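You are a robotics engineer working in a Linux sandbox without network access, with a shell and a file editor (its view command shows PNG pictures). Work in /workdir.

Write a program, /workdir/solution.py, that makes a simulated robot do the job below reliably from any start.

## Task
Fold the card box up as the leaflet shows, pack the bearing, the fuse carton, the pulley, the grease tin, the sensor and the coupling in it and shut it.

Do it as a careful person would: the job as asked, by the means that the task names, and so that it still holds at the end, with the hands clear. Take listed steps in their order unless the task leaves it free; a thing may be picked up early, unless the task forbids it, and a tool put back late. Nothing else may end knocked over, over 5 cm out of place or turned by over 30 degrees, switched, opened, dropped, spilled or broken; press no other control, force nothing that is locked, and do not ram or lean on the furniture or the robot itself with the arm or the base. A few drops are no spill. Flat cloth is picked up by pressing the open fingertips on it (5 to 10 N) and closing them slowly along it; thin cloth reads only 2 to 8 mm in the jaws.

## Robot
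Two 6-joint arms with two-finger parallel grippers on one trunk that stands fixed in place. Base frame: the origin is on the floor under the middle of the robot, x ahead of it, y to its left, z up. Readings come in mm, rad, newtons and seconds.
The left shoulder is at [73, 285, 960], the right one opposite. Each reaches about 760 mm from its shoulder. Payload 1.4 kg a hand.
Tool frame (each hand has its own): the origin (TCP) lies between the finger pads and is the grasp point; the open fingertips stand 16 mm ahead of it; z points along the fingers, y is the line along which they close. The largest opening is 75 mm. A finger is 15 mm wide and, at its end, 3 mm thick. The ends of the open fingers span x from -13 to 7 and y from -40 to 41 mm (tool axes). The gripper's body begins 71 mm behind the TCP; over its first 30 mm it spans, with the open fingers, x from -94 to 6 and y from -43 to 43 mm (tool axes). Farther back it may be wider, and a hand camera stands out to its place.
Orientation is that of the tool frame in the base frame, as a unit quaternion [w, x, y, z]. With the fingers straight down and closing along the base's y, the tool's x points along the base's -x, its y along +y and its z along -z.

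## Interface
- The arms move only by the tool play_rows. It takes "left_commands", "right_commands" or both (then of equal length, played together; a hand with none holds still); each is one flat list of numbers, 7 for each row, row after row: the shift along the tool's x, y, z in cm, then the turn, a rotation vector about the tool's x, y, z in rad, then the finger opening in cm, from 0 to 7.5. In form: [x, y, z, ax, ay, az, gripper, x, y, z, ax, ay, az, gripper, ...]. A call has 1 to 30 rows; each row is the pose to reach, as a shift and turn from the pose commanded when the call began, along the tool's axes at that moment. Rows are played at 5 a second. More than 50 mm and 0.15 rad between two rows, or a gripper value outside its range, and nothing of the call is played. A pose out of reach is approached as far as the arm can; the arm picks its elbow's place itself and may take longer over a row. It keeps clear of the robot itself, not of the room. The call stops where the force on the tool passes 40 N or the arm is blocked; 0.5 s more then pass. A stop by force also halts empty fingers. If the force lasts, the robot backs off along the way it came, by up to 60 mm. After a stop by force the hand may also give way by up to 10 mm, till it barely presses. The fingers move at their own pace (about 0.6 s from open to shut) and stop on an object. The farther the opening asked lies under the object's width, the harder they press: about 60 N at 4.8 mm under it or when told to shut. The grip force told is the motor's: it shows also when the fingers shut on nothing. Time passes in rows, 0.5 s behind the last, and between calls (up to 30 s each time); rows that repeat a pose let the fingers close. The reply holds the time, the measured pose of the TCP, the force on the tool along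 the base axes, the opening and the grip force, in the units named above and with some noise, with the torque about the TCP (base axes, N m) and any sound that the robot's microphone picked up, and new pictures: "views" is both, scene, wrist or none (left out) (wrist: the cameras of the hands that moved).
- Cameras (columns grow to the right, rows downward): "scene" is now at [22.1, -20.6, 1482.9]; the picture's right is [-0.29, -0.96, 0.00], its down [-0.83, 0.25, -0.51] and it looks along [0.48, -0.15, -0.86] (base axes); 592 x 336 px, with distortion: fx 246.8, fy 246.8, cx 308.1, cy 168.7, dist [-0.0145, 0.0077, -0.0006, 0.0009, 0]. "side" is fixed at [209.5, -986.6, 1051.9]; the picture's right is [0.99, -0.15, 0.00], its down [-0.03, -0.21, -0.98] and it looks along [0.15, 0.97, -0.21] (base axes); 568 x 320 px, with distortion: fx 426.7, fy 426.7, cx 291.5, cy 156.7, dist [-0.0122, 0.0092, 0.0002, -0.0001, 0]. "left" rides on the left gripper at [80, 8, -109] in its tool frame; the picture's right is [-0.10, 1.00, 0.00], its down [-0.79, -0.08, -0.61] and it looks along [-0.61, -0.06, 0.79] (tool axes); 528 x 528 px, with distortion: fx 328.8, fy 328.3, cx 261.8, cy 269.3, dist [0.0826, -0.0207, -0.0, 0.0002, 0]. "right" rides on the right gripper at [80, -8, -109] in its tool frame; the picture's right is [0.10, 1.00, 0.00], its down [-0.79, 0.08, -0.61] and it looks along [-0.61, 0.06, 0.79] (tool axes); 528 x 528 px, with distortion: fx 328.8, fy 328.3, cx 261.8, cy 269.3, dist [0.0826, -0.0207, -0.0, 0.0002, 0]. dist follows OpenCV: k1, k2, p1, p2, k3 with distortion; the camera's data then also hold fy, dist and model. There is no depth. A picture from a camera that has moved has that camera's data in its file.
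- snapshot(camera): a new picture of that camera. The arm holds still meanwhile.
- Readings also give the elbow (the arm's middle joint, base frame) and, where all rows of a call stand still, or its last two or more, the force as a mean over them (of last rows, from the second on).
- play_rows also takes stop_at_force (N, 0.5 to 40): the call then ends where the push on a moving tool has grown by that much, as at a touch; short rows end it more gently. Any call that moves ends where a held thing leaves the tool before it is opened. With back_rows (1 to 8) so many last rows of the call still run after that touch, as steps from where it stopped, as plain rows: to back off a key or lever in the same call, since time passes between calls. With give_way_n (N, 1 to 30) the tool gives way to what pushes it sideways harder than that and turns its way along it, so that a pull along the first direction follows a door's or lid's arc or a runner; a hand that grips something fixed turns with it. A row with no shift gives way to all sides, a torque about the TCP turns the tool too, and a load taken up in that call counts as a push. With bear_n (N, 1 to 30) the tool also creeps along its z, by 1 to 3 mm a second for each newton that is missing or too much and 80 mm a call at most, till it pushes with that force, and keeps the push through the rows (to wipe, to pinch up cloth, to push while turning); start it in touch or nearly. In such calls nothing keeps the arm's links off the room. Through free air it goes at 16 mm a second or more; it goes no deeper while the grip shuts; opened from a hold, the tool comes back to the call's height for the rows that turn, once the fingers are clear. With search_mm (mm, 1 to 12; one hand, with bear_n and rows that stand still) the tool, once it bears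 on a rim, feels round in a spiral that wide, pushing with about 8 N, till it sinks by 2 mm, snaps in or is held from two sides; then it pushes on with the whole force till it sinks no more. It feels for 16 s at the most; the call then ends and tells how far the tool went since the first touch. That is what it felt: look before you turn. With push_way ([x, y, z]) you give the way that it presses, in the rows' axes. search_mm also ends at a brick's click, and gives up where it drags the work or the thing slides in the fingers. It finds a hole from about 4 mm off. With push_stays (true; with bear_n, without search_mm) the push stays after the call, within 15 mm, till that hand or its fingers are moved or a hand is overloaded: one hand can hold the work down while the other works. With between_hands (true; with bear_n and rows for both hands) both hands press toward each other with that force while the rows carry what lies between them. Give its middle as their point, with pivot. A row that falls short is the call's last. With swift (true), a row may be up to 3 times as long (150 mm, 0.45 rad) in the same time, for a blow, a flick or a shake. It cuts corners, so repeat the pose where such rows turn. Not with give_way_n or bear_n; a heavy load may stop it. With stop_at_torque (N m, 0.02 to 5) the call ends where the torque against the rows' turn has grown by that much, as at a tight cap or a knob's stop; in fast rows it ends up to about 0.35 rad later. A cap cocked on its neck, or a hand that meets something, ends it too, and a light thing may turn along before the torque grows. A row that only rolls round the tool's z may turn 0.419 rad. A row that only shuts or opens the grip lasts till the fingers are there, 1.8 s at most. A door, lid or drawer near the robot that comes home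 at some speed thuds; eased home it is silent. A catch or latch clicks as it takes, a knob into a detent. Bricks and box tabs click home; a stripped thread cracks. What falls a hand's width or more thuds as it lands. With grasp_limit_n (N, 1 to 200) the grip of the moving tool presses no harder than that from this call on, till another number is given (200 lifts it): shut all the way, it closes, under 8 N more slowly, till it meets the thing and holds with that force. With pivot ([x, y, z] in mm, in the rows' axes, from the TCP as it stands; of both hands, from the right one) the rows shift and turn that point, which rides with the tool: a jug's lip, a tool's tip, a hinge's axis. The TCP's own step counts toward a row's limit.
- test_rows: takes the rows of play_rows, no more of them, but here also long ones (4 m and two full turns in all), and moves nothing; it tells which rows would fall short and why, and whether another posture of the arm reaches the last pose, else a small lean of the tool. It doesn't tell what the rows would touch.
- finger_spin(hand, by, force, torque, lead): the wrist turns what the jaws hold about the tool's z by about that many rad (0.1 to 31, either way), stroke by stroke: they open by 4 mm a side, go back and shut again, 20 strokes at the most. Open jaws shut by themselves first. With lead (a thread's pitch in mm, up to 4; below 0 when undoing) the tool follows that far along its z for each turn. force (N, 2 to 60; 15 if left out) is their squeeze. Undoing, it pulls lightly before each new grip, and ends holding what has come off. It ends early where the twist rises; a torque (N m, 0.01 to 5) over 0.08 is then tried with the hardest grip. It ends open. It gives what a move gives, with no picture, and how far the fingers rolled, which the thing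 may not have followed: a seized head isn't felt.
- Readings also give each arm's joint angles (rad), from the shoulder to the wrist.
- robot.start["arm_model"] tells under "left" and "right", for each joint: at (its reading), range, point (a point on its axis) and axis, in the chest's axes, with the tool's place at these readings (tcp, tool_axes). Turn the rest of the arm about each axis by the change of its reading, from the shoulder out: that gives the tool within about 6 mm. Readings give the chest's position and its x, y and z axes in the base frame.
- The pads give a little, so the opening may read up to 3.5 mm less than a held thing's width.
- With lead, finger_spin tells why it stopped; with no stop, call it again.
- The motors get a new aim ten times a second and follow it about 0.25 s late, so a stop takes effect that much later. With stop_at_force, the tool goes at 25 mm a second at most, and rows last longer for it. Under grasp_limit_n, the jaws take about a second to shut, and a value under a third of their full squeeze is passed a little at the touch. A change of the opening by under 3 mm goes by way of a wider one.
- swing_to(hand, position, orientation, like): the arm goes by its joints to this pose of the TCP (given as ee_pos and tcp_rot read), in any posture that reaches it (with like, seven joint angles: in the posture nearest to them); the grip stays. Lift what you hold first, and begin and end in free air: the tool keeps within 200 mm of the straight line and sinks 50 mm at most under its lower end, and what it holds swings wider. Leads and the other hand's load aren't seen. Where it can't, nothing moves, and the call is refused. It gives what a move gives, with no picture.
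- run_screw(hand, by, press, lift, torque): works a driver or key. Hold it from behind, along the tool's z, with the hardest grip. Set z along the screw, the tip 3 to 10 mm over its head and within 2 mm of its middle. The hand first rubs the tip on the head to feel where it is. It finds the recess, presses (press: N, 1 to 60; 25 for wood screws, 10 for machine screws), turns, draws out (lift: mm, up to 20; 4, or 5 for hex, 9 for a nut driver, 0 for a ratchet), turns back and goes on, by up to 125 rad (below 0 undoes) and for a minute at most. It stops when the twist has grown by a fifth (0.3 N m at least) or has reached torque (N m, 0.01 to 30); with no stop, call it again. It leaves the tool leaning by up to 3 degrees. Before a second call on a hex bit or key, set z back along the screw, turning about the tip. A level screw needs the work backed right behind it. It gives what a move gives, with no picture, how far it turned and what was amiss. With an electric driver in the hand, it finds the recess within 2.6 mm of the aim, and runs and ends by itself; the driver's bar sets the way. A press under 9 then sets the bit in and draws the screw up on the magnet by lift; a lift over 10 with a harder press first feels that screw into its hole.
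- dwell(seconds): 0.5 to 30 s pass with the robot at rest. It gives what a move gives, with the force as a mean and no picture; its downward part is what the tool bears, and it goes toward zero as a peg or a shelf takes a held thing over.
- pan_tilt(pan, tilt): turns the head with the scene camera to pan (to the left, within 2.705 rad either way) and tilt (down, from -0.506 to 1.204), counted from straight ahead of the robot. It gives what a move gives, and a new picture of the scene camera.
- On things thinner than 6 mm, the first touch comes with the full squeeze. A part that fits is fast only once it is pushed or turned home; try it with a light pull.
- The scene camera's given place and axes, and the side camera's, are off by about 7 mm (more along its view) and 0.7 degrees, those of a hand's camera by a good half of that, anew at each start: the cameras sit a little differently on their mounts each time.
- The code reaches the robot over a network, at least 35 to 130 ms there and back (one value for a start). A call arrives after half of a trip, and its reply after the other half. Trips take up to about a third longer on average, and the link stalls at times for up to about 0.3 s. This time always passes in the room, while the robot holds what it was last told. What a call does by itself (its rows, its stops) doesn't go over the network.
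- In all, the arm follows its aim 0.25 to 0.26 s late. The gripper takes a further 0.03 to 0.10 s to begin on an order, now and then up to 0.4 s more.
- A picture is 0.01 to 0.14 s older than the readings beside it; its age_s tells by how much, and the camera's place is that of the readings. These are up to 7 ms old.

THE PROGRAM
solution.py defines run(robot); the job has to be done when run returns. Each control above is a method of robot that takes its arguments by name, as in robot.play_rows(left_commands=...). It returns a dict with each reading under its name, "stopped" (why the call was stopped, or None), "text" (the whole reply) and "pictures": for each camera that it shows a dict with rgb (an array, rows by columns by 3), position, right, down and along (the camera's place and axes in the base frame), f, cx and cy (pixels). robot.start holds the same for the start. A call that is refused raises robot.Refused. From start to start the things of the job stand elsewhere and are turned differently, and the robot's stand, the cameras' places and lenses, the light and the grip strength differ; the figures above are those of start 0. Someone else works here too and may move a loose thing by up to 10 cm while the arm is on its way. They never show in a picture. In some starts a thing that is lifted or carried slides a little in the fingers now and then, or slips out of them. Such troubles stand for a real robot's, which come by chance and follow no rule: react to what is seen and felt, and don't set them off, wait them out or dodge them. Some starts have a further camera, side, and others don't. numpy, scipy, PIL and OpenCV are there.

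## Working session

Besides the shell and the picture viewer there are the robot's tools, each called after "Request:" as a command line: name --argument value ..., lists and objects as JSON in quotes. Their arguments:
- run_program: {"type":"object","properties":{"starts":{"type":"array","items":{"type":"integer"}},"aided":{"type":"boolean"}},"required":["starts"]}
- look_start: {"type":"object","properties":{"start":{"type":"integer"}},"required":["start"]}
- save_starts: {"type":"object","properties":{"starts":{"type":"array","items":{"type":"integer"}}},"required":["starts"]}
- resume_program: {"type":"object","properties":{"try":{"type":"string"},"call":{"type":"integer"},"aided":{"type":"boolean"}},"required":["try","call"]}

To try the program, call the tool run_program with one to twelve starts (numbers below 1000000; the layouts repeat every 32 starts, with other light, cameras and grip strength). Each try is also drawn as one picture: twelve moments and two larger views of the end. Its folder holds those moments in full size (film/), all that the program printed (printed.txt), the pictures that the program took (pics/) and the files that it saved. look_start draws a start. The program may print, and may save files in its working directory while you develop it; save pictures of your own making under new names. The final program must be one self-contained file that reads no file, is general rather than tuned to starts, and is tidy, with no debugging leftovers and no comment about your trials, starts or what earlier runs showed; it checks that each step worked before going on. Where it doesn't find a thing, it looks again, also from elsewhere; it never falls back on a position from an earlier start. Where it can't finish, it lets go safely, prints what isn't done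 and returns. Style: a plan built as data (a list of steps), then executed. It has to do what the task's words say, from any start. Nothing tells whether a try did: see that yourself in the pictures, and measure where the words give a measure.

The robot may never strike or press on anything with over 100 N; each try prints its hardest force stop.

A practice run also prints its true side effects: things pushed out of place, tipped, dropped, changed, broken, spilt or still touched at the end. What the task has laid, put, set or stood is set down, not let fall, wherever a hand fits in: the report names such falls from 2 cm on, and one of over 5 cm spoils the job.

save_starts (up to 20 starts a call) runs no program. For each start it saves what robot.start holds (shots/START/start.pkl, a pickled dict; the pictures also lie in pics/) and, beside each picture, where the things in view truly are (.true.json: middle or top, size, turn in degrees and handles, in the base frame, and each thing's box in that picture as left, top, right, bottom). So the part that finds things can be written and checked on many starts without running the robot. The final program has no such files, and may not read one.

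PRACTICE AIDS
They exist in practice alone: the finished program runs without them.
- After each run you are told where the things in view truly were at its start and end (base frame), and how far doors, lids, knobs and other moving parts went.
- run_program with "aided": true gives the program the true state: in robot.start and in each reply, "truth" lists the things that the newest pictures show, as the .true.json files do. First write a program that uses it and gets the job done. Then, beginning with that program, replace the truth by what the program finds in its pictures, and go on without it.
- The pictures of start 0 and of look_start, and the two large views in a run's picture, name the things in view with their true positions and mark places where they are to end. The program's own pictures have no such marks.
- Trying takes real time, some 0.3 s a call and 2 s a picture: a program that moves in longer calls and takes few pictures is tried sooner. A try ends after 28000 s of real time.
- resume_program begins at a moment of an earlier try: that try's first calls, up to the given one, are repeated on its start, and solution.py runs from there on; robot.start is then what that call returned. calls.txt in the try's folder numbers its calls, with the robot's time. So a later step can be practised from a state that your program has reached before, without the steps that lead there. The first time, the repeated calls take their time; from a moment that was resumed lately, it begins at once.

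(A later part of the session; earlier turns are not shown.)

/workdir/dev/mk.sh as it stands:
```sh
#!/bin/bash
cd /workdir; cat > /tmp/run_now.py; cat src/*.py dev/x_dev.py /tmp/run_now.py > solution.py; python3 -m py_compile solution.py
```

```bash
cd /workdir; wc -l src/*.py dev/*.py; ls runs | tail -15; cat dev/lg.sh; cat dev/full.sh; cat dev/x_dev.py
```

```text
   169 src/a_math.py
   109 src/b_box.py
    62 src/c_shape.py
   369 src/d_see.py
   117 src/e_things.py
   103 src/f_move.py
   236 src/g_cell.py
   257 src/h_look.py
   751 src/i_fold.py
   193 src/j_pack.py
    83 src/k_plan.py
    11 dev/an1.py
    13 dev/an2.py
    67 dev/base0.py
   195 dev/c_see0.py
    37 dev/cal1.py
    30 dev/cal2.py
    39 dev/cal3.py
    36 dev/cal4.py
    13 dev/cal5.py
   221 dev/e_exp.py
     8 dev/ed.py
    49 dev/fake.py
    60 dev/flat.py
    19 dev/grip.py
    35 dev/lib.py
    37 dev/maps.py
    17 dev/mont.py
    20 dev/ortho0.py
    27 dev/ortho1.py
    30 dev/stations.py
    13 dev/t1.py
    14 dev/t2.py
    17 dev/t3.py
    18 dev/t4.py
    13 dev/t5.py
    31 dev/t_kin.py
    14 dev/tips.py
   133 dev/x_dev.py
  3666 total
073_start7
073_start9
074_start30
075_start32
075_start36
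075_start37
075_start39
075_start41
075_start43
075_start45
075_start49
075_start50
075_start52
075_start53
075_start58
#!/bin/bash
# compact log of a run: dev/lg.sh run_prefix [from pattern] [to pattern]
cd /workdir; for d in $(ls -d runs/${1:-$(ls runs | tail -1 | cut -c1-3)}*); do echo "--- $d"; awk -v a="${2:-.}" -v b="${3:-NEVERMATCH}" '$0~a{p=1} p&&$0~b{exit} p' $d/log.txt | grep -v "settle\|glance\|station\| table at\|^calibrated" | python3 -c "
import sys,re
for l in sys.stdin:
    l=l.rstrip()
    l=re.sub(r'(side_[rl]|ear_..):(8[1-9]|9[0-3])(\((8[1-9]|9[0-3])\))?(?![\d(])','',l)
    l=re.sub(r'front:(89|90|91) |top:8[1-4] |inner:9[5-8] ','',l) if 'roll' not in l and 'rock' not in l else l
    l=re.sub(r' 74[12] ',' ',l); l=re.sub(r'the commanded pose is now the measured one|\(the readings are from after the stop\)|lying 6 packed 0| cpu \d+','',l)
    l=re.sub(r'(hold \[[^]]*\]) \[[^]]*\] \[[^]]*\]',r'\1',l)
    if l.startswith('  ') and '${BOX:-0}'=='0': l=re.sub(r' box \[.*','',l)
    print(re.sub(' +',' ',l)[:${W:-150}])
"; tail -3 $d/printed.txt | cut -c1-200; done; date
#!/bin/bash
printf '\n\ndef run(robot):\n    job(robot%s)\n' "$1" | /workdir/dev/mk.sh


import pickle, os, sys, time, glob
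from PIL import Image
np.set_printoptions(precision=1, suppress=True, linewidth=200)
TRUTH = {'side_r': 'right side', 'side_l': 'left side', 'ear_fr': 'right front ear', 'ear_fl': 'left front ear', 'ear_br': 'right back ear', 'ear_bl': 'left back ear', 'front': 'front wall', 'top': 'wall top', 'inner': 'inner wall', 'back': 'back wall', 'lid': 'lid', 'wing_r': 'right lid wing', 'wing_l': 'left lid wing', 'tuck': 'lid flap'}
SHORT = {'card box ' + v: k for k, v in TRUTH.items()}
LOG = []
def log(*a):
    with open('log.txt', 'a') as f: f.write(' '.join(map(str, a)) + '\n')
def ints(v): return '[' + ' '.join(str(int(round(a))) for a in v) + ']'


class Dev(Cell):
    calls = 0; time = 0; truth = []; known = {}; box = None

    def call(self, name, **kw):
        r = super().call(name, **kw); self.calls += 1
        if r.get('stopped'):
            for h, a in self.arms.items():
                (p0, R0), (p1, R1) = a.kin.forward(a.q), a.kin.forward(a.told)
                log('   lag', h, ints(p1 - p0), round(np.linalg.norm(p1 - p0)), round(np.linalg.norm(rotvec(R0.T @ R1)), 2), ints((a.told - a.q) * 1000), ints(a.force), len(kw.get(h + '_commands', [])) // 7)
        extra = [l for l in r['text'].split('\n') if not l.startswith(('time_s', 'left_', 'right_', 'chest', 'head pan', 'taken', 'stops so')) and 'joints allow' not in l]
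        if extra: log('   !!', self.calls, str(extra)[:200])
        self.truth = r.get('truth', [])
        self.known = {**self.known, **{SHORT[t['name']]: t['now'] for t in self.truth if t['name'] in SHORT}}
        for t in self.truth:
            if t['name'] == 'card box': self.box = [*t['centre'], t['yaw'], t['tilt']]
        if 'time_s' in r: self.time = r['time_s']
        return r

    def settle(self, hand):
        a = self.arms[hand]; e = a.q - a.goal; d = lambda: a.kin.forward(a.q)[0] - a.kin.forward(a.goal)[0]; d0 = d()
        super().settle(hand); log('   settle', hand, ints(e * 1000), ints(a.lead * 1000), d0, d())

    def told(self, folds=None):
        now = {SHORT[t['name']]: t['now'] for t in self.truth if t['name'] in SHORT}
        return ' '.join(f'{k}:{v:.0f}' for k, v in now.items() if abs(v) > 1.5 and k not in self.world.locked and (not folds or k in folds)) + (f' box {ints(self.box)}' if self.box else '')


class DevLookout(Lookout):
    def picture(self, camera):
        pic = super().picture(camera); c = self.cell; d = c.reply['pictures'][camera]
        if not os.environ.get('DRY'):
            pickle.dump(dict(camera=camera, data={k: v for k, v in d.items() if k != 'rgb'}, jpg=cv2.imencode('.png', d['rgb'])[1], slack=pic.slack, truth=c.truth, x=self.world.x.copy(), P=np.float32(self.world.P), locked=self.world.locked,
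                q={h: a.q.copy() for h, a in c.arms.items()}, width={h: a.width for h, a in c.arms.items()}, kin={h: self.world.kin[h].__dict__ for h in HANDS}), open(f'p{c.calls:03d}_{camera}.pkl', 'wb'))
        return pic

    def glance(self, hand):
        p = self.world.pose
        try: super().glance(hand)
        finally: log('   glance', self.cell.calls, hand, self.world.pose - p)

    def survey(self, folds=()):
        c = self.cell; c.known = {}; super().survey(folds); A = self.world.angles()
        log(f'SURVEY {c.calls} t {c.time:.0f} cpu {time.process_time():.0f}', ints(self.world.pose), c.box and self.world.pose - np.array(c.box)[[0, 1, 3]], ' '.join(f'{k}:{v:.0f}' + (f'({c.known[k]:.0f})' if k in c.known else '') for k, v in A.items() if k not in self.world.locked and (abs(v) > 3 or abs(c.known.get(k, 0)) > 3)), 'lying', len(c.lying), 'packed', len(c.packed))
        if not os.environ.get('DRY'):
            keep = dict(calls=c.calls, world={k: v for k, v in self.world.__dict__.items() if k != 'kin'}, kin={h: self.world.kin[h].__dict__ for h in HANDS}, blocks=c.blocks, tray=tuple(self.tray),
                        lying={k: tuple(v) for k, v in c.lying.items()}, packed={k: tuple(v) for k, v in c.packed.items()}, arms={h: {k: v for k, v in a.__dict__.items() if k not in ('world', 'kin')} for h, a in c.arms.items()})
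            pickle.dump(keep, open(f'state_{c.calls}.pkl', 'wb'))


def felt(c, hand):
    a = c.arms[hand]; J = a.kin.levers(a.q)
    return c.world.box()[0].T @ np.linalg.lstsq(J / STIFFNESS[:, None] / FRICTION[:, None], (a.told - a.q - a.lead - a.trim) / FRICTION, rcond=None)[0]


class DevFolder(Folder):
    def note(self, what, way):
        c = self.cell; log(f'  {c.calls} {what} at', ints(c.at(self.hand)[0]), 'err', ints(self.error(way)), 'felt', ints(felt(c, self.hand)), f'w {c.arms[self.hand].width:.1f}', *(('hold', ints(c.at(self.holder)[0] - self.holding.p)) if self.holder else ()), c.told())

    def engage(self, hand, choice, hold, first):
        w = pick(first, choice)
        log(f'> {self.cell.calls} {hand} p', ints(w.p), 'z', ints(w.R[:, 2] * 100), 'x', ints(w.R[:, 0] * 100), *(('hold', ints(hold.p), ints(hold.R[:, 2] * 100), ints(hold.R[:, 0] * 100), round(hold.force[2])) if hold else ()))
        super().engage(hand, choice, hold, first)

    def station(self, judge, fair=2.6):
        def spy():
            v = judge(); tried.append(f'{ints(self.world.pose)}{v[0]:.1f}'); return v
        tried = []; t = time.process_time()
        try: return super().station(spy, fair)
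        finally: log('  station', *tried[:12], len(tried), f'{time.process_time() - t:.1f}s')


class DevPacker(Packer):
    def note(self, what, hand, way):
        c = self.cell; log(f'  {c.calls} {what} {hand} at', ints(c.at(hand)[0]), 'err', ints(c.at(hand)[0] - way.p), 'z', ints(way.R[:, 2] * 100), f'w {c.arms[hand].width:.1f}')


def make(robot, path=None):
    if not path: c = Dev(robot)
    else:
        d = pickle.load(open(path, 'rb')); c = Dev.__new__(Dev); c.robot = robot; c.reply = robot.start; c.heard = ''; c.load = None; kin = {}
        for h in HANDS: kin[h] = Kinematics.__new__(Kinematics); kin[h].__dict__.update(d['kin'][h])
        c.world = World(kin); c.world.__dict__.update(d['world']); c.calls = d['calls']; c.arms = {}; c.blocks = d['blocks']
        c.lying, c.packed = ({k: Sighting(*v) for k, v in d[n].items()} for n in ('lying', 'packed'))
        for h in HANDS:
            a = c.arms[h] = Arm.__new__(Arm); a.__dict__.update(d['arms'][h]); a.world = c.world; a.kin = kin[h]
            if robot.start['time_s'] > 0:
                q = a.q.copy(); a.read(robot.start)
                if np.abs(q - a.q).max() > .004: print('REPLAY DIFFERS', h, (a.q - q) * 1000); a.relax()
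    l = DevLookout(c); f = DevFolder(c, l); p = DevPacker(c, l, f)
    if path: l.tray = Sighting(*d['tray'])
    def noted(step):
        def action(): log('==', step.what); step.action()
        return step._replace(action=action)
    return c, l, f, p, [noted(s) for s in build_plan(c, l, f, p)]


def job(robot, path=None, upto=None, start=None):
    c, l, f, p, plan = make(robot, path)
    global print
    say = print
    def print(*a): log('##', *a)
    if upto: plan = plan[:[s.what for s in plan].index(upto) + 1]
    if start: plan = plan[[s.what for s in plan].index(start):]
    try:
        if not path:
            l.get_bearings(); l.calibrate(); log('calibrated', c.calls, c.time, {k: ints(v.foot) for k, v in c.lying.items()}, l.tray); l.survey()
        execute(plan, c, l, f); say('DONE', c.calls, c.time)
    except Trouble as e:
        say('FAILED', e, c.calls, c.time); log('FAILED', e)
    finally:
        print = say


def stepwise(f):
    c = f.cell
    def work(*ways):
        for w in ways:
            Folder.work(f, w); a = c.arms[f.hand]; P, R = c.at(f.hand); y = R[:, 1] * np.sign(R[1, 1] + 1e-9) * a.width / 2
            f.note(f'tips {ints((P - y)[1:])}{ints((P + y)[1:])} lag {a.lag(a.q, a.told - a.q):.0f} want {ints(w.folds.values())}', w)
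    f.work = work
```

```bash
cd /workdir; cat src/a_math.py src/f_move.py src/g_cell.py
```

```text
import re
from collections import Counter, namedtuple
from contextlib import suppress
from functools import partial
from itertools import dropwhile, product

import numpy as np
import cv2
from scipy.ndimage import gaussian_filter1d, maximum_filter1d
from scipy.sparse import coo_matrix
from scipy.sparse.csgraph import dijkstra
from scipy.spatial.distance import cdist
from scipy.spatial.transform import Rotation

HANDS = ('left', 'right')
OTHER = {'left': 'right', 'right': 'left'}
EX, EY, EZ = np.eye(3)
TIP = np.array([1.0, 0.0, 16.0])    # middle of the shut fingertips, tool frame (mm)
DOWN = np.diag([-1.0, 1.0, -1.0])   # fingers down, camera toward the robot


class Trouble(Exception):
    """A step did not work."""


class NoWay(Trouble):
    """A motion was not begun, as no way was found for it."""


def vec(*v):
    """A vector, or an array of vectors where the parts are arrays."""
    return np.stack(np.broadcast_arrays(*v), -1).astype(float)


def col(a):
    return np.asarray(a, float)[..., None]


def unit(v):
    return v / np.linalg.norm(v, axis=-1, keepdims=True)


def dot(a, b):
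    return (a * b).sum(-1)


def apply(R, v):
    return (R @ col(v))[..., 0]


def inv(R):
    return np.swapaxes(R, -1, -2)


def turn(w):
    """Rotation matrix of a rotation vector."""
    return cv2.Rodrigues(np.asarray(w, float))[0]


def rotvec(R):
    return Rotation.from_matrix(R).as_rotvec()


def about(axis, angle):
    """Rotation matrices about one axis (rad)."""
    x, y, z = axis
    K, a = np.array([[0, -z, y], [z, 0, -x], [-y, x, 0]]), col(col(angle))
    return np.eye(3) + np.sin(a) * K + (1 - np.cos(a)) * (K @ K)


def rx(deg):
    return about(EX, np.radians(deg))


def ry(deg):
    return about(EY, np.radians(deg))


def rz(deg):
    return about(EZ, np.radians(deg))


def sin(deg):
    return np.sin(np.radians(deg))


def cos(deg):
    return np.cos(np.radians(deg))


def wrap(a):
    return (a + np.pi) % (2 * np.pi) - np.pi


def grid(*choices):
    """Every combination of the choices, as one flat array for each."""
    return [a.ravel() for a in np.meshgrid(*[np.array(c, float) for c in choices], indexing='ij')]


def aim(z, x):
    """Tool axes with the fingers along z and the camera side toward x."""
    z, x = np.broadcast_arrays(unit(z), x)
    x = unit(x - z * col(dot(x, z)))
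    return np.stack([x, np.cross(z, x), z], -1)


class Kinematics:
    """Closed-form kinematics of one arm, with the link lengths taken from its arm model."""
    JOINTS = [0, 1, 3, 4, 5, 6]

    def __init__(self, start, hand):
        model = start['arm_model'][hand]
        self.side = 1.0 if hand == 'left' else -1.0
        self.limits = np.array(model['range'], float)[self.JOINTS]
        points = np.array(model['point'], float)[self.JOINTS] + start['chest position']
        axes = np.array(model['axis'], float)[self.JOINTS]
        tcp = np.array(model['tcp'], float) + start['chest position']
        R1, R2, R3, R4, _, R = self._frames(np.array(model['at'], float)[self.JOINTS])
        wrist = points[4] + axes[4] * dot(points[5] - points[4], axes[4])
        self.foot = vec(points[0, 0], points[0, 1], points[1, 2])
        self.links = [Q.T @ d * vec(1, 0, 1) for Q, d in (
            (R1, points[1] - self.foot), (R2, points[2] - points[1]), (R3, points[3] - points[2]),
            (R4, wrist - points[3]), (R, tcp - wrist))]

    def _frames(self, q):
        q1, q2, q3, q4, q5, q6 = np.moveaxis(q, -1, 0)
        R1 = about(EZ, -self.side * q1)
        R2, R3, R4 = R1 @ about(EY, [q2, q2 + q3 - np.pi / 2, q2 + q3 + q4 - np.pi])
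        R5 = R4 @ about(EX, self.side * (q5 - np.pi / 2))
        return R1, R2, R3, R4, R5, R5 @ about(EZ, self.side * q6) @ DOWN

    def chain(self, q):
        """TCP, tool axes, and a point and the direction of each joint axis."""
        R1, R2, R3, R4, R5, R = self._frames(q)
        steps = [Q @ link for Q, link in zip((R1, R2, R3, R4, R), self.links)]
        shoulder, elbow, knuckle, wrist, tcp = self.foot + np.cumsum(steps, 0)
        points = [self.foot + 0 * tcp, shoulder, elbow, knuckle, wrist, wrist]
        axes = [-self.side * R1[..., 2], R1[..., 1], R1[..., 1], R1[..., 1], self.side * R4[..., 0], self.side * R5[..., 2]]
        return tcp, R, np.stack(points, -2), np.stack(axes, -2)

    def forward(self, q):
        return self.chain(q)[:2]

    def levers(self, q, point=TIP):
        """How a point of the tool moves with each joint (one row for each)."""
        tcp, R, points, axes = self.chain(q)
        return np.cross(axes, (tcp + R @ point)[..., None, :] - points)

    def margin(self, q):
        return np.minimum(q - self.limits[:, 0], self.limits[:, 1] - q).min(-1)

    def inverse(self, p, R):
        """Joint angles for a TCP pose, and how far inside their ranges they are (below 0: out of reach)."""
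        offset, upper, fore, neck, tool = self.links
        x, y, z = np.moveaxis(p - R @ tool - self.foot, -1, 0)
        heading = np.arctan2(y, x)
        M = about(EZ, -heading) @ R @ DOWN
        pitch = np.arctan2(M[..., 0, 2], M[..., 2, 2])
        lean = -np.arcsin(np.clip(M[..., 1, 2], -1, 1))
        roll = np.arctan2(M[..., 1, 0], M[..., 1, 1])
        d = vec(np.hypot(x, y), 0, z) - offset - about(EY, pitch) @ neck
        a, b, c = np.linalg.norm(upper), np.linalg.norm(fore), np.linalg.norm(d, axis=-1)
        spare = (a + b - c - 4) / 100
        c = np.clip(c, abs(a - b) + 1, a + b - 1e-3)
        slope = lambda v: np.arctan2(v[..., 0], v[..., 2])
        q2 = slope(d) - np.arccos((a * a + c * c - b * b) / (2 * a * c)) - slope(upper)
        q3 = wrap(slope(unit(d) * col(c) - about(EY, q2) @ upper) - slope(fore) - q2) + np.pi / 2
        q = vec(-self.side * heading, q2, q3, wrap(pitch + np.pi - q2 - q3), self.side * lean + np.pi / 2, self.side * roll)
        return q, np.minimum(spare, self.margin(q))


# ---------------------------------------------------------------------------------------------
# Moving the arms
# ---------------------------------------------------------------------------------------------
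FRICTION = vec(.004, .013, .008, .009, .009, .009)   # how far each joint trails its command (rad)
STIFFNESS = vec(80, 80, 80, 10, 10, 10) * 1000       # N mm / rad
SWEEP = vec(1, 1, .8, .5, .5, .3)                    # how much room each joint's turn takes
LAG = 138.                                           # mm between command and tool at which the arm counts as blocked
Way = namedtuple('Way', 'p R grip force folds pace', defaults=(np.zeros(3), {}, 25.))
Way.__doc__ = """A waypoint in the box frame: fingertips, tool axes, opening, force to exert, folds by then, mm a row."""


def pick(way, i):
    """Some of the candidates that a waypoint holds side by side."""
    one = lambda a, rank: a[i] if a.ndim > rank else a
    return way._replace(p=one(way.p, 1), R=one(way.R, 2), force=one(way.force, 1))


class Arm:
    """What one arm was told and where it got to. Poses are those of the fingertips, as they truly lie."""

    def __init__(self, hand, world, reading):
        self.hand, self.world, self.kin = hand, world, world.kin[hand]
        self.read(reading)
        self.told = self.q.copy()       # the commanded joint angles
        self.goal = self.q.copy()       # the joint angles that the command is meant to bring about
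        self.lead = np.zeros(6)         # the part of the command that overcomes friction
        self.push = np.zeros(6)         # the part that overcomes a load
        self.trim = np.zeros(6)         # the part that makes good what was left over
        self.grip = self.width

    def read(self, reading):
        get = lambda name: reading[f'{self.hand}_{name}']
        q = np.array(get('joint angles'), float)[self.kin.JOINTS]
        J = self.kin.levers(q, np.zeros(3))
        self.q = q + J @ np.linalg.solve(J.T @ J + 1e4 * np.eye(3), get('ee_pos') - self.kin.forward(q)[0])
        self.width, self.force = float(get('grip_width')), np.array(get('wrist_force'), float)

    @property
    def slack(self):
        return np.tanh((self.told - self.q) / .004)

    def true(self, q, slack=0.0):
        p, R = self.world.tool(self.hand, q, slack)
        return p + R @ TIP, R

    @property
    def pose(self):
        return self.true(self.q, self.slack)

    @property
    def aimed(self):
        return self.true(self.goal, self.lead / FRICTION)

    def joints(self, p, R):
        """Motor angles that put the fingertips at a pose, and their margin to the joints' ends."""
        t, Q = self.world.stand(self.hand)
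        q, margin = self.kin.inverse((p - R @ TIP - t) @ Q, Q.T @ R)
        motor = q - self.world.bias(self.hand, q - self.world.x[OFFSET[self.hand]])
        return motor, np.minimum(margin + .05, self.kin.margin(motor))

    def bend(self, q, force):
        """How far the joints give when the fingertips exert a force."""
        return apply(self.kin.levers(q), force) / STIFFNESS

    def lag(self, q, push):
        """How far the command lies from the tool under a push."""
        return np.linalg.norm(self.kin.forward(q + push)[0] - self.kin.forward(q)[0], axis=-1) + 1e-6

    @property
    def borne(self):
        """The share of the force asked for that the fingertips meet with."""
        now, asked = (push @ self.kin.levers(self.q) for push in (self.told - self.q - self.lead - self.trim, self.push))
        return now @ asked / (asked @ asked)

    def body(self, q=None, grip=None):
        q = self.goal if q is None else q
        return placed(body(self.kin, q + self.world.bias(self.hand, q), self.grip if grip is None else grip), *self.world.stand(self.hand))

    def command(self, goal, push):
        """The joint command for the next goal, each joint led by its friction."""
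        self.lead = np.clip(self.lead + 12 * (goal + PLAY * self.lead / FRICTION - self.goal), -FRICTION, FRICTION)
        self.goal, self.push = goal + PLAY * self.lead / FRICTION, push
        return np.clip(self.goal + self.lead + self.trim + push, self.kin.limits[:, 0] + .01, self.kin.limits[:, 1] - .01)

    def rows_needed(self, a, b, shift, angle):
        (p0, R0), (p1, R1) = self.kin.forward(a), self.kin.forward(b)
        return int(max(1, np.ceil(np.linalg.norm(p1 - p0) / shift), np.ceil(np.linalg.norm(rotvec(R0.T @ R1)) / angle)))

    def rows(self, commands):
        """Rows for play_rows from joint commands, each with the opening as its seventh number."""
        p0, R0 = self.kin.forward(self.told)
        out = []
        for command in commands:
            p, R = self.kin.forward(command[:6])
            out += [*(R0.T @ (p - p0) / 10), *rotvec(R0.T @ R), np.clip(command[6] / 10, 0, 7.5)]
        self.told, self.grip = commands[-1][:6], commands[-1][6]
        return [float(v) for v in out]

    def relax(self):
        """Take the measured pose for the commanded one."""
        self.told, self.goal, (self.lead, self.push, self.trim) = self.q.copy(), self.q.copy(), np.zeros((3, 6))


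class Cell:
    """The robot at its table: calls, motions, and what is clear of what."""

    def __init__(self, robot):
        self.robot, self.reply = robot, robot.start
        self.world = World({hand: Kinematics(robot.start, hand) for hand in HANDS})
        self.arms = {hand: Arm(hand, self.world, robot.start) for hand in HANDS}
        self.blocks = {}    # the tray and the leaflet, as prisms
        self.lying = {}     # sightings of the parts outside the box
        self.packed = {}    # sightings of the parts inside it, in the box frame
        self.load = None    # the hand that carries a part
        self.heard = ''

    def call(self, name, **arguments):
        self.reply = getattr(self.robot, name)(**arguments)
        if 'time_s' in self.reply:
            for arm in self.arms.values():
                arm.read(self.reply)
        self.heard += ' '.join(line for line in self.reply['text'].splitlines() if line.startswith('heard'))
        return self.reply

    def wait(self, seconds):
        for left in np.arange(seconds, 0, -30):
            self.call('dwell', seconds=float(np.clip(left, .5, 30)))

    def to_base(self, p, R):
        Rb, tb = self.world.box()
        return p @ Rb.T + tb, Rb @ R

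    def to_box(self, p, R):
        Rb, tb = self.world.box()
        return (p - tb) @ Rb, Rb.T @ R

    def at(self, hand):
        return self.to_box(*self.arms[hand].pose)

    def here(self, hand):
        """The waypoint that a hand was last sent to."""
        return Way(*self.to_box(*self.arms[hand].aimed), self.arms[hand].grip)

    def play(self, tracks, swift=False, **options):
        """Play, for each hand, a list of (joint goal, joint push, opening); all lists equally long."""
        arms = [self.arms[hand] for hand in tracks]
        todo = [np.array([np.r_[arm.command(goal, push), grip] for arm, (goal, push, grip) in zip(arms, row)]) for row in zip(*tracks.values())]
        limits = (125, .39) if swift else (42, .13)
        if swift:
            options['swift'] = True
        for _ in range(40):
            rows = [np.array([np.r_[arm.told, arm.grip] for arm in arms])]
            for row in todo:
                n = max(arm.rows_needed(a[:6], b[:6], *limits) for arm, a, b in zip(arms, rows[-1], row))
                rows += list(np.linspace(rows[-1], row, n + 1)[1:])
            now, todo = np.array(rows[1:31]), rows[31:]
            reply = self.call('play_rows', **options, **{f'{arm.hand}_commands': arm.rows(now[:, i]) for i, arm in enumerate(arms)})
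            if reply['stopped'] and 'held thing left' in reply['stopped'] and not self.load:
                todo = rows[int(re.search(r'row (\d+)', reply['text'])[1]):]
                for arm in self.arms.values():
                    arm.told = arm.q.copy()
            elif reply['stopped'] or 'out of reach' in reply['text']:
                for arm in self.arms.values() if reply['stopped'] else arms:
                    arm.relax()
                raise Trouble(reply['stopped'] or 'a pose was out of reach')
            if not todo:
                break

    def move(self, ways, **options):
        """Lead the fingertips in straight lines through waypoints, given for each hand."""
        tracks = {hand: [] for hand in ways}
        last = {hand: (*self.arms[hand].aimed, self.arms[hand].push, self.arms[hand].grip) for hand in ways}
        for row in zip(*ways.values()):
            new, n = {}, 1
            for hand, way in zip(ways, row):
                arm, (p0, R0, push0, grip0) = self.arms[hand], last[hand]
                p, R = self.to_base(way.p, way.R)
                push = arm.bend(arm.joints(p, R)[0], self.world.box()[0] @ way.force)
                new[hand] = p, R, push, way.grip
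                n = max(n, np.linalg.norm(p - p0) / way.pace, np.linalg.norm(rotvec(R0.T @ R)) / .11,
                        np.abs(push - push0).max() / .07, abs(way.grip - grip0) / 25)
            for t, hand in product(np.linspace(0, 1, int(np.ceil(n)) + 1)[1:], ways):
                (p0, R0, push0, grip0), (p, R, push, grip) = last[hand], new[hand]
                q, margin = self.arms[hand].joints(p0 + t * (p - p0), R0 @ turn(t * rotvec(R0.T @ R)))
                if margin < 0:
                    raise NoWay(f'the {hand} hand cannot reach')
                tracks[hand].append((q, push0 + t * (push - push0), grip0 + t * (grip - grip0)))
            last = new
        self.play(tracks, **options)

    def settle(self, hand):
        """Make good what an arm in free air falls short of its goal."""
        arm = self.arms[hand]
        for _ in range(2):
            if arm.lag(arm.q, arm.goal - arm.q) > 2:
                arm.trim = arm.trim + .8 * np.clip(arm.goal - arm.q, -.03, .03)
                self.play({hand: [(arm.goal - PLAY * arm.lead / FRICTION, arm.push, arm.grip)]})

    def parts(self):
        """Sightings of all parts in the base frame."""
        return {**self.lying, **{name: Sighting(seen.score, self.to_base(seen.foot, rz(0))[0], seen.yaw + self.world.pose[2]) for name, seen in self.packed.items()}}

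    def room(self, balls, spared=0):
        """Clearance of an arm's spheres from the table, the robot's slab and, but for the first few, the things about."""
        upper = balls[..., 2 * len(FINGER):-4, :]
        return np.min([(upper[..., 2] - upper[..., 3]).min(-1) - TABLE, self.things_room(balls[..., spared:, :]), plate_gap(balls)], 0)

    def things_room(self, balls):
        """Clearance of spheres from the tray, the leaflet and the parts that lie about."""
        parts = [[*seen.foot, PARTS[name].length / 2 + 8] for name, seen in self.lying.items()]
        return np.min([gap(balls, np.array([NOTHING, *parts])), *(prism_gap(balls, planes) for planes in self.blocks.values())], 0)

    def card_room(self, balls, folds={}, touching=()):
        """Clearance of an arm's spheres from the card; the fingers may touch the panels named."""
        Rb, tb = self.world.box()
        return card_gap(placed(balls[..., :-4, :], -tb @ Rb, Rb.T), {**self.world.angles(), **folds}, touching, 2 * len(FINGER))

    def solve(self, hand, ways):
        """Joint goals and pushes for each waypoint of many candidates, and the strain on the arm (inf: no go)."""
        arm, Rb = self.arms[hand], self.world.box()[0]
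        p, R, force = (np.array([part + 0 * like for part in parts]) for parts, like in zip(
            zip(*[(way.p, way.R, way.force) for way in ways]), (ways[0].R[..., 0], ways[0].R, ways[0].R[..., 0])))
        q, margin = arm.joints(*self.to_base(p, R))
        push = arm.bend(q, force @ Rb.T)
        margin = np.minimum(margin, arm.kin.inverse(*arm.kin.forward(q + push))[1] + .04).min(0)
        lag = arm.lag(q, push).max(0)
        return q, push, np.where((margin > .06) & (lag < LAG), np.maximum(.06 / np.abs(margin), lag / 90), np.inf)

    def clear(self, hand, ways, q, push, touching, margin=3.):
        """Which of many candidates keep clear of the room and the card at every waypoint."""
        alive = np.arange(q.shape[1])
        for i in np.argsort(np.arange(len(ways)) % 4, kind='stable'):
            balls = self.arms[hand].body(q[i, alive], ways[i].grip)
            alive = alive[(self.room(balls) > 8) & (ways[i].folds is None or self.card_room(balls, ways[i].folds, touching) > margin)]
            if len(alive) and ways[i].force.any():
                alive = alive[plate_gap(body(self.arms[hand].kin, q[i, alive] + push[i, alive], 0)) > 10]
            if not len(alive):
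                break
        return np.isin(np.arange(q.shape[1]), alive)

    def route(self, hand, target, grip, load):
        """Joint angles that lead an arm through free air to the target ones."""
        arm, other = self.arms[hand], self.arms[OTHER[hand]].body()

        def clearance(q):
            balls = arm.body(q, max(grip, arm.width))
            if load is not None:
                balls = np.concatenate([placed(load, arm.true(q)[0] - 8 * EZ, np.eye(3)), balls], -2)
            low = (balls[..., :-4, 2] - balls[..., :-4, 3]).min(-1) - TABLE
            return np.min([self.room(balls), self.card_room(balls), gap(balls, other) - 5, low], 0)

        def lifted(q, height, back):
            p, R = arm.true(q)
            p = vec(*p[:2], max(p[2], TABLE + height)) + back * unit((arm.kin.foot - p) * [1, 1, 0] + 300 * arm.kin.side * EY)
            for tilt in range(0, 60, 10):
                q, margin = arm.joints(p, turn(np.radians(tilt) * unit(np.cross(p - arm.kin.foot, EZ))) @ R)
                if margin > .05:
                    break
            return np.clip(q, low, high)

        def leg(i, j):
            a, b = stops[i], stops[j]
            track = np.linspace(a, b, max(arm.rows_needed(a, b, 18, .1), int(np.abs(b - a).max() / .1)) + 1)[1:]
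            ramp = 1.5 * np.arange(len(track))
            return list(track) if (clearance(track) > np.minimum(12, np.minimum(spare[i] + ramp, spare[j] + ramp[::-1]))).all() else None

        low, high = arm.kin.limits.T + [[.05], [-.05]]
        stops = np.array([arm.goal, target, self.parked(hand)] + [
            lifted(q, height, back) for q in (arm.goal, target) for back in (0, 80) for height in (90, 160, 260)])
        for spread in (.12, .25, .4, .4):
            spare, legs = clearance(stops) - 2, {}
            lengths = cdist(stops * SWEEP, stops * SWEEP) + .3
            lengths[:, 2:][:, spare[2:] < 6] = 0
            for _ in range(60):
                distance, before = dijkstra(lengths, indices=0, return_predecessors=True)
                if np.isinf(distance[1]):
                    break
                path = [1]
                while path[0]:
                    path.insert(0, before[path[0]])
                for pair in zip(path, path[1:]):
                    legs[pair] = legs.get(pair) or leg(*pair)
                    if not legs[pair]:
                        lengths[pair] = 0
                        break
                else:
                    return sum((legs[pair] for pair in zip(path, path[1:])), [])
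            near = stops[[0, 0, 0, 1, 1, 1, *range(2, 15)] * 2]
            stops = np.vstack([stops[:15], np.clip(near + self.world.random.normal(size=near.shape) * spread / SWEEP, low, high)])
        raise NoWay(f'no free way for the {hand} hand')

    def travel(self, hand, target, grip, load=None):
        """Go through free air, quickly but with a soft start and stop."""
        arm = self.arms[hand]
        track = np.array([arm.goal, *self.route(hand, target, grip, load)])
        t = np.linspace(0, 1, int(np.ceil(len(track) / (2.4 if load is None else 1.4))) + 2)[1:]
        places = (t - .12 * np.sin(2 * np.pi * t)) * (len(track) - 1)
        goals = np.array([np.interp(places, np.arange(len(track)), joint) for joint in track.T]).T
        arm.trim = np.zeros(6)
        self.play({hand: [(q, np.zeros(6), grip) for q in goals]}, swift=True)

    def joints(self, hand, way):
        return self.arms[hand].joints(*self.to_base(way.p, way.R))[0]

    def reach(self, hand, way):
        self.travel(hand, self.joints(hand, way), way.grip)

    def parked(self, hand):
        side = self.arms[hand].kin.side
        return self.arms[hand].joints(vec(200, 510 * side, 1000), rz(55 * side) @ DOWN)[0]

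    def park(self, *hands):
        for hand in hands:
            if np.abs(self.arms[hand].goal - self.parked(hand)).max() > .05:
                self.travel(hand, self.parked(hand), self.arms[hand].grip)

    def slides(self, turning):
        """For a lattice of box poses: how far the box must slide to each round the other things, and the pose before it."""
        x, y, yaw = self.world.pose
        axes = x + 15. * np.arange((290 - x) // 15, (545 - x) // 15), y + 15. * np.arange((-70 - y) // 15, (340 - y) // 15), yaw + np.arange(0, 360 if turning else 1, 7.5)
        poses, index = np.transpose(grid(*axes)), np.arange(np.prod([len(axis) for axis in axes])).reshape([len(axis) for axis in axes])
        R, t = panel_arrays(self.world.angles())
        points = (apply(R[EDGE_PANEL], EDGE_POINT) + t[EDGE_PANEL])[~EDGE_CREASE][::5]
        room = np.empty(len(poses))
        for some in index.reshape(-1, index.shape[2]).T:
            balls = placed(np.c_[points, 0 * points[:, 0]], vec(*poses[some, :2].T, TABLE), rz(poses[some[0], 2]))
            room[some] = np.minimum(self.things_room(balls), block_gaps(balls[..., :3], *PLATE).min(-1))
        start = np.abs(poses - (x, y, yaw)).sum(1).argmin()
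        toll = np.where(room > min(6, room[start] - 1), 1 + np.square(np.maximum(30 - room, 0) / 8), np.inf)
        links = []
        for step in product((-1, 0, 1), repeat=3):
            ahead = np.roll(index, step, (0, 1, 2)).ravel()
            some = np.flatnonzero((abs(poses[ahead, :2] - poses[:, :2]) < 16).all(1) & np.isfinite(toll[ahead]))
            if any(step) and (turning or not step[2]):
                links.append([15 * np.linalg.norm(step) * toll[ahead[some]], some, ahead[some]])
        lengths, *ends = np.hstack(links)
        return poses, room, *dijkstra(coo_matrix((lengths, np.int64(ends)), (len(poses),) * 2), indices=start, return_predecessors=True)
```

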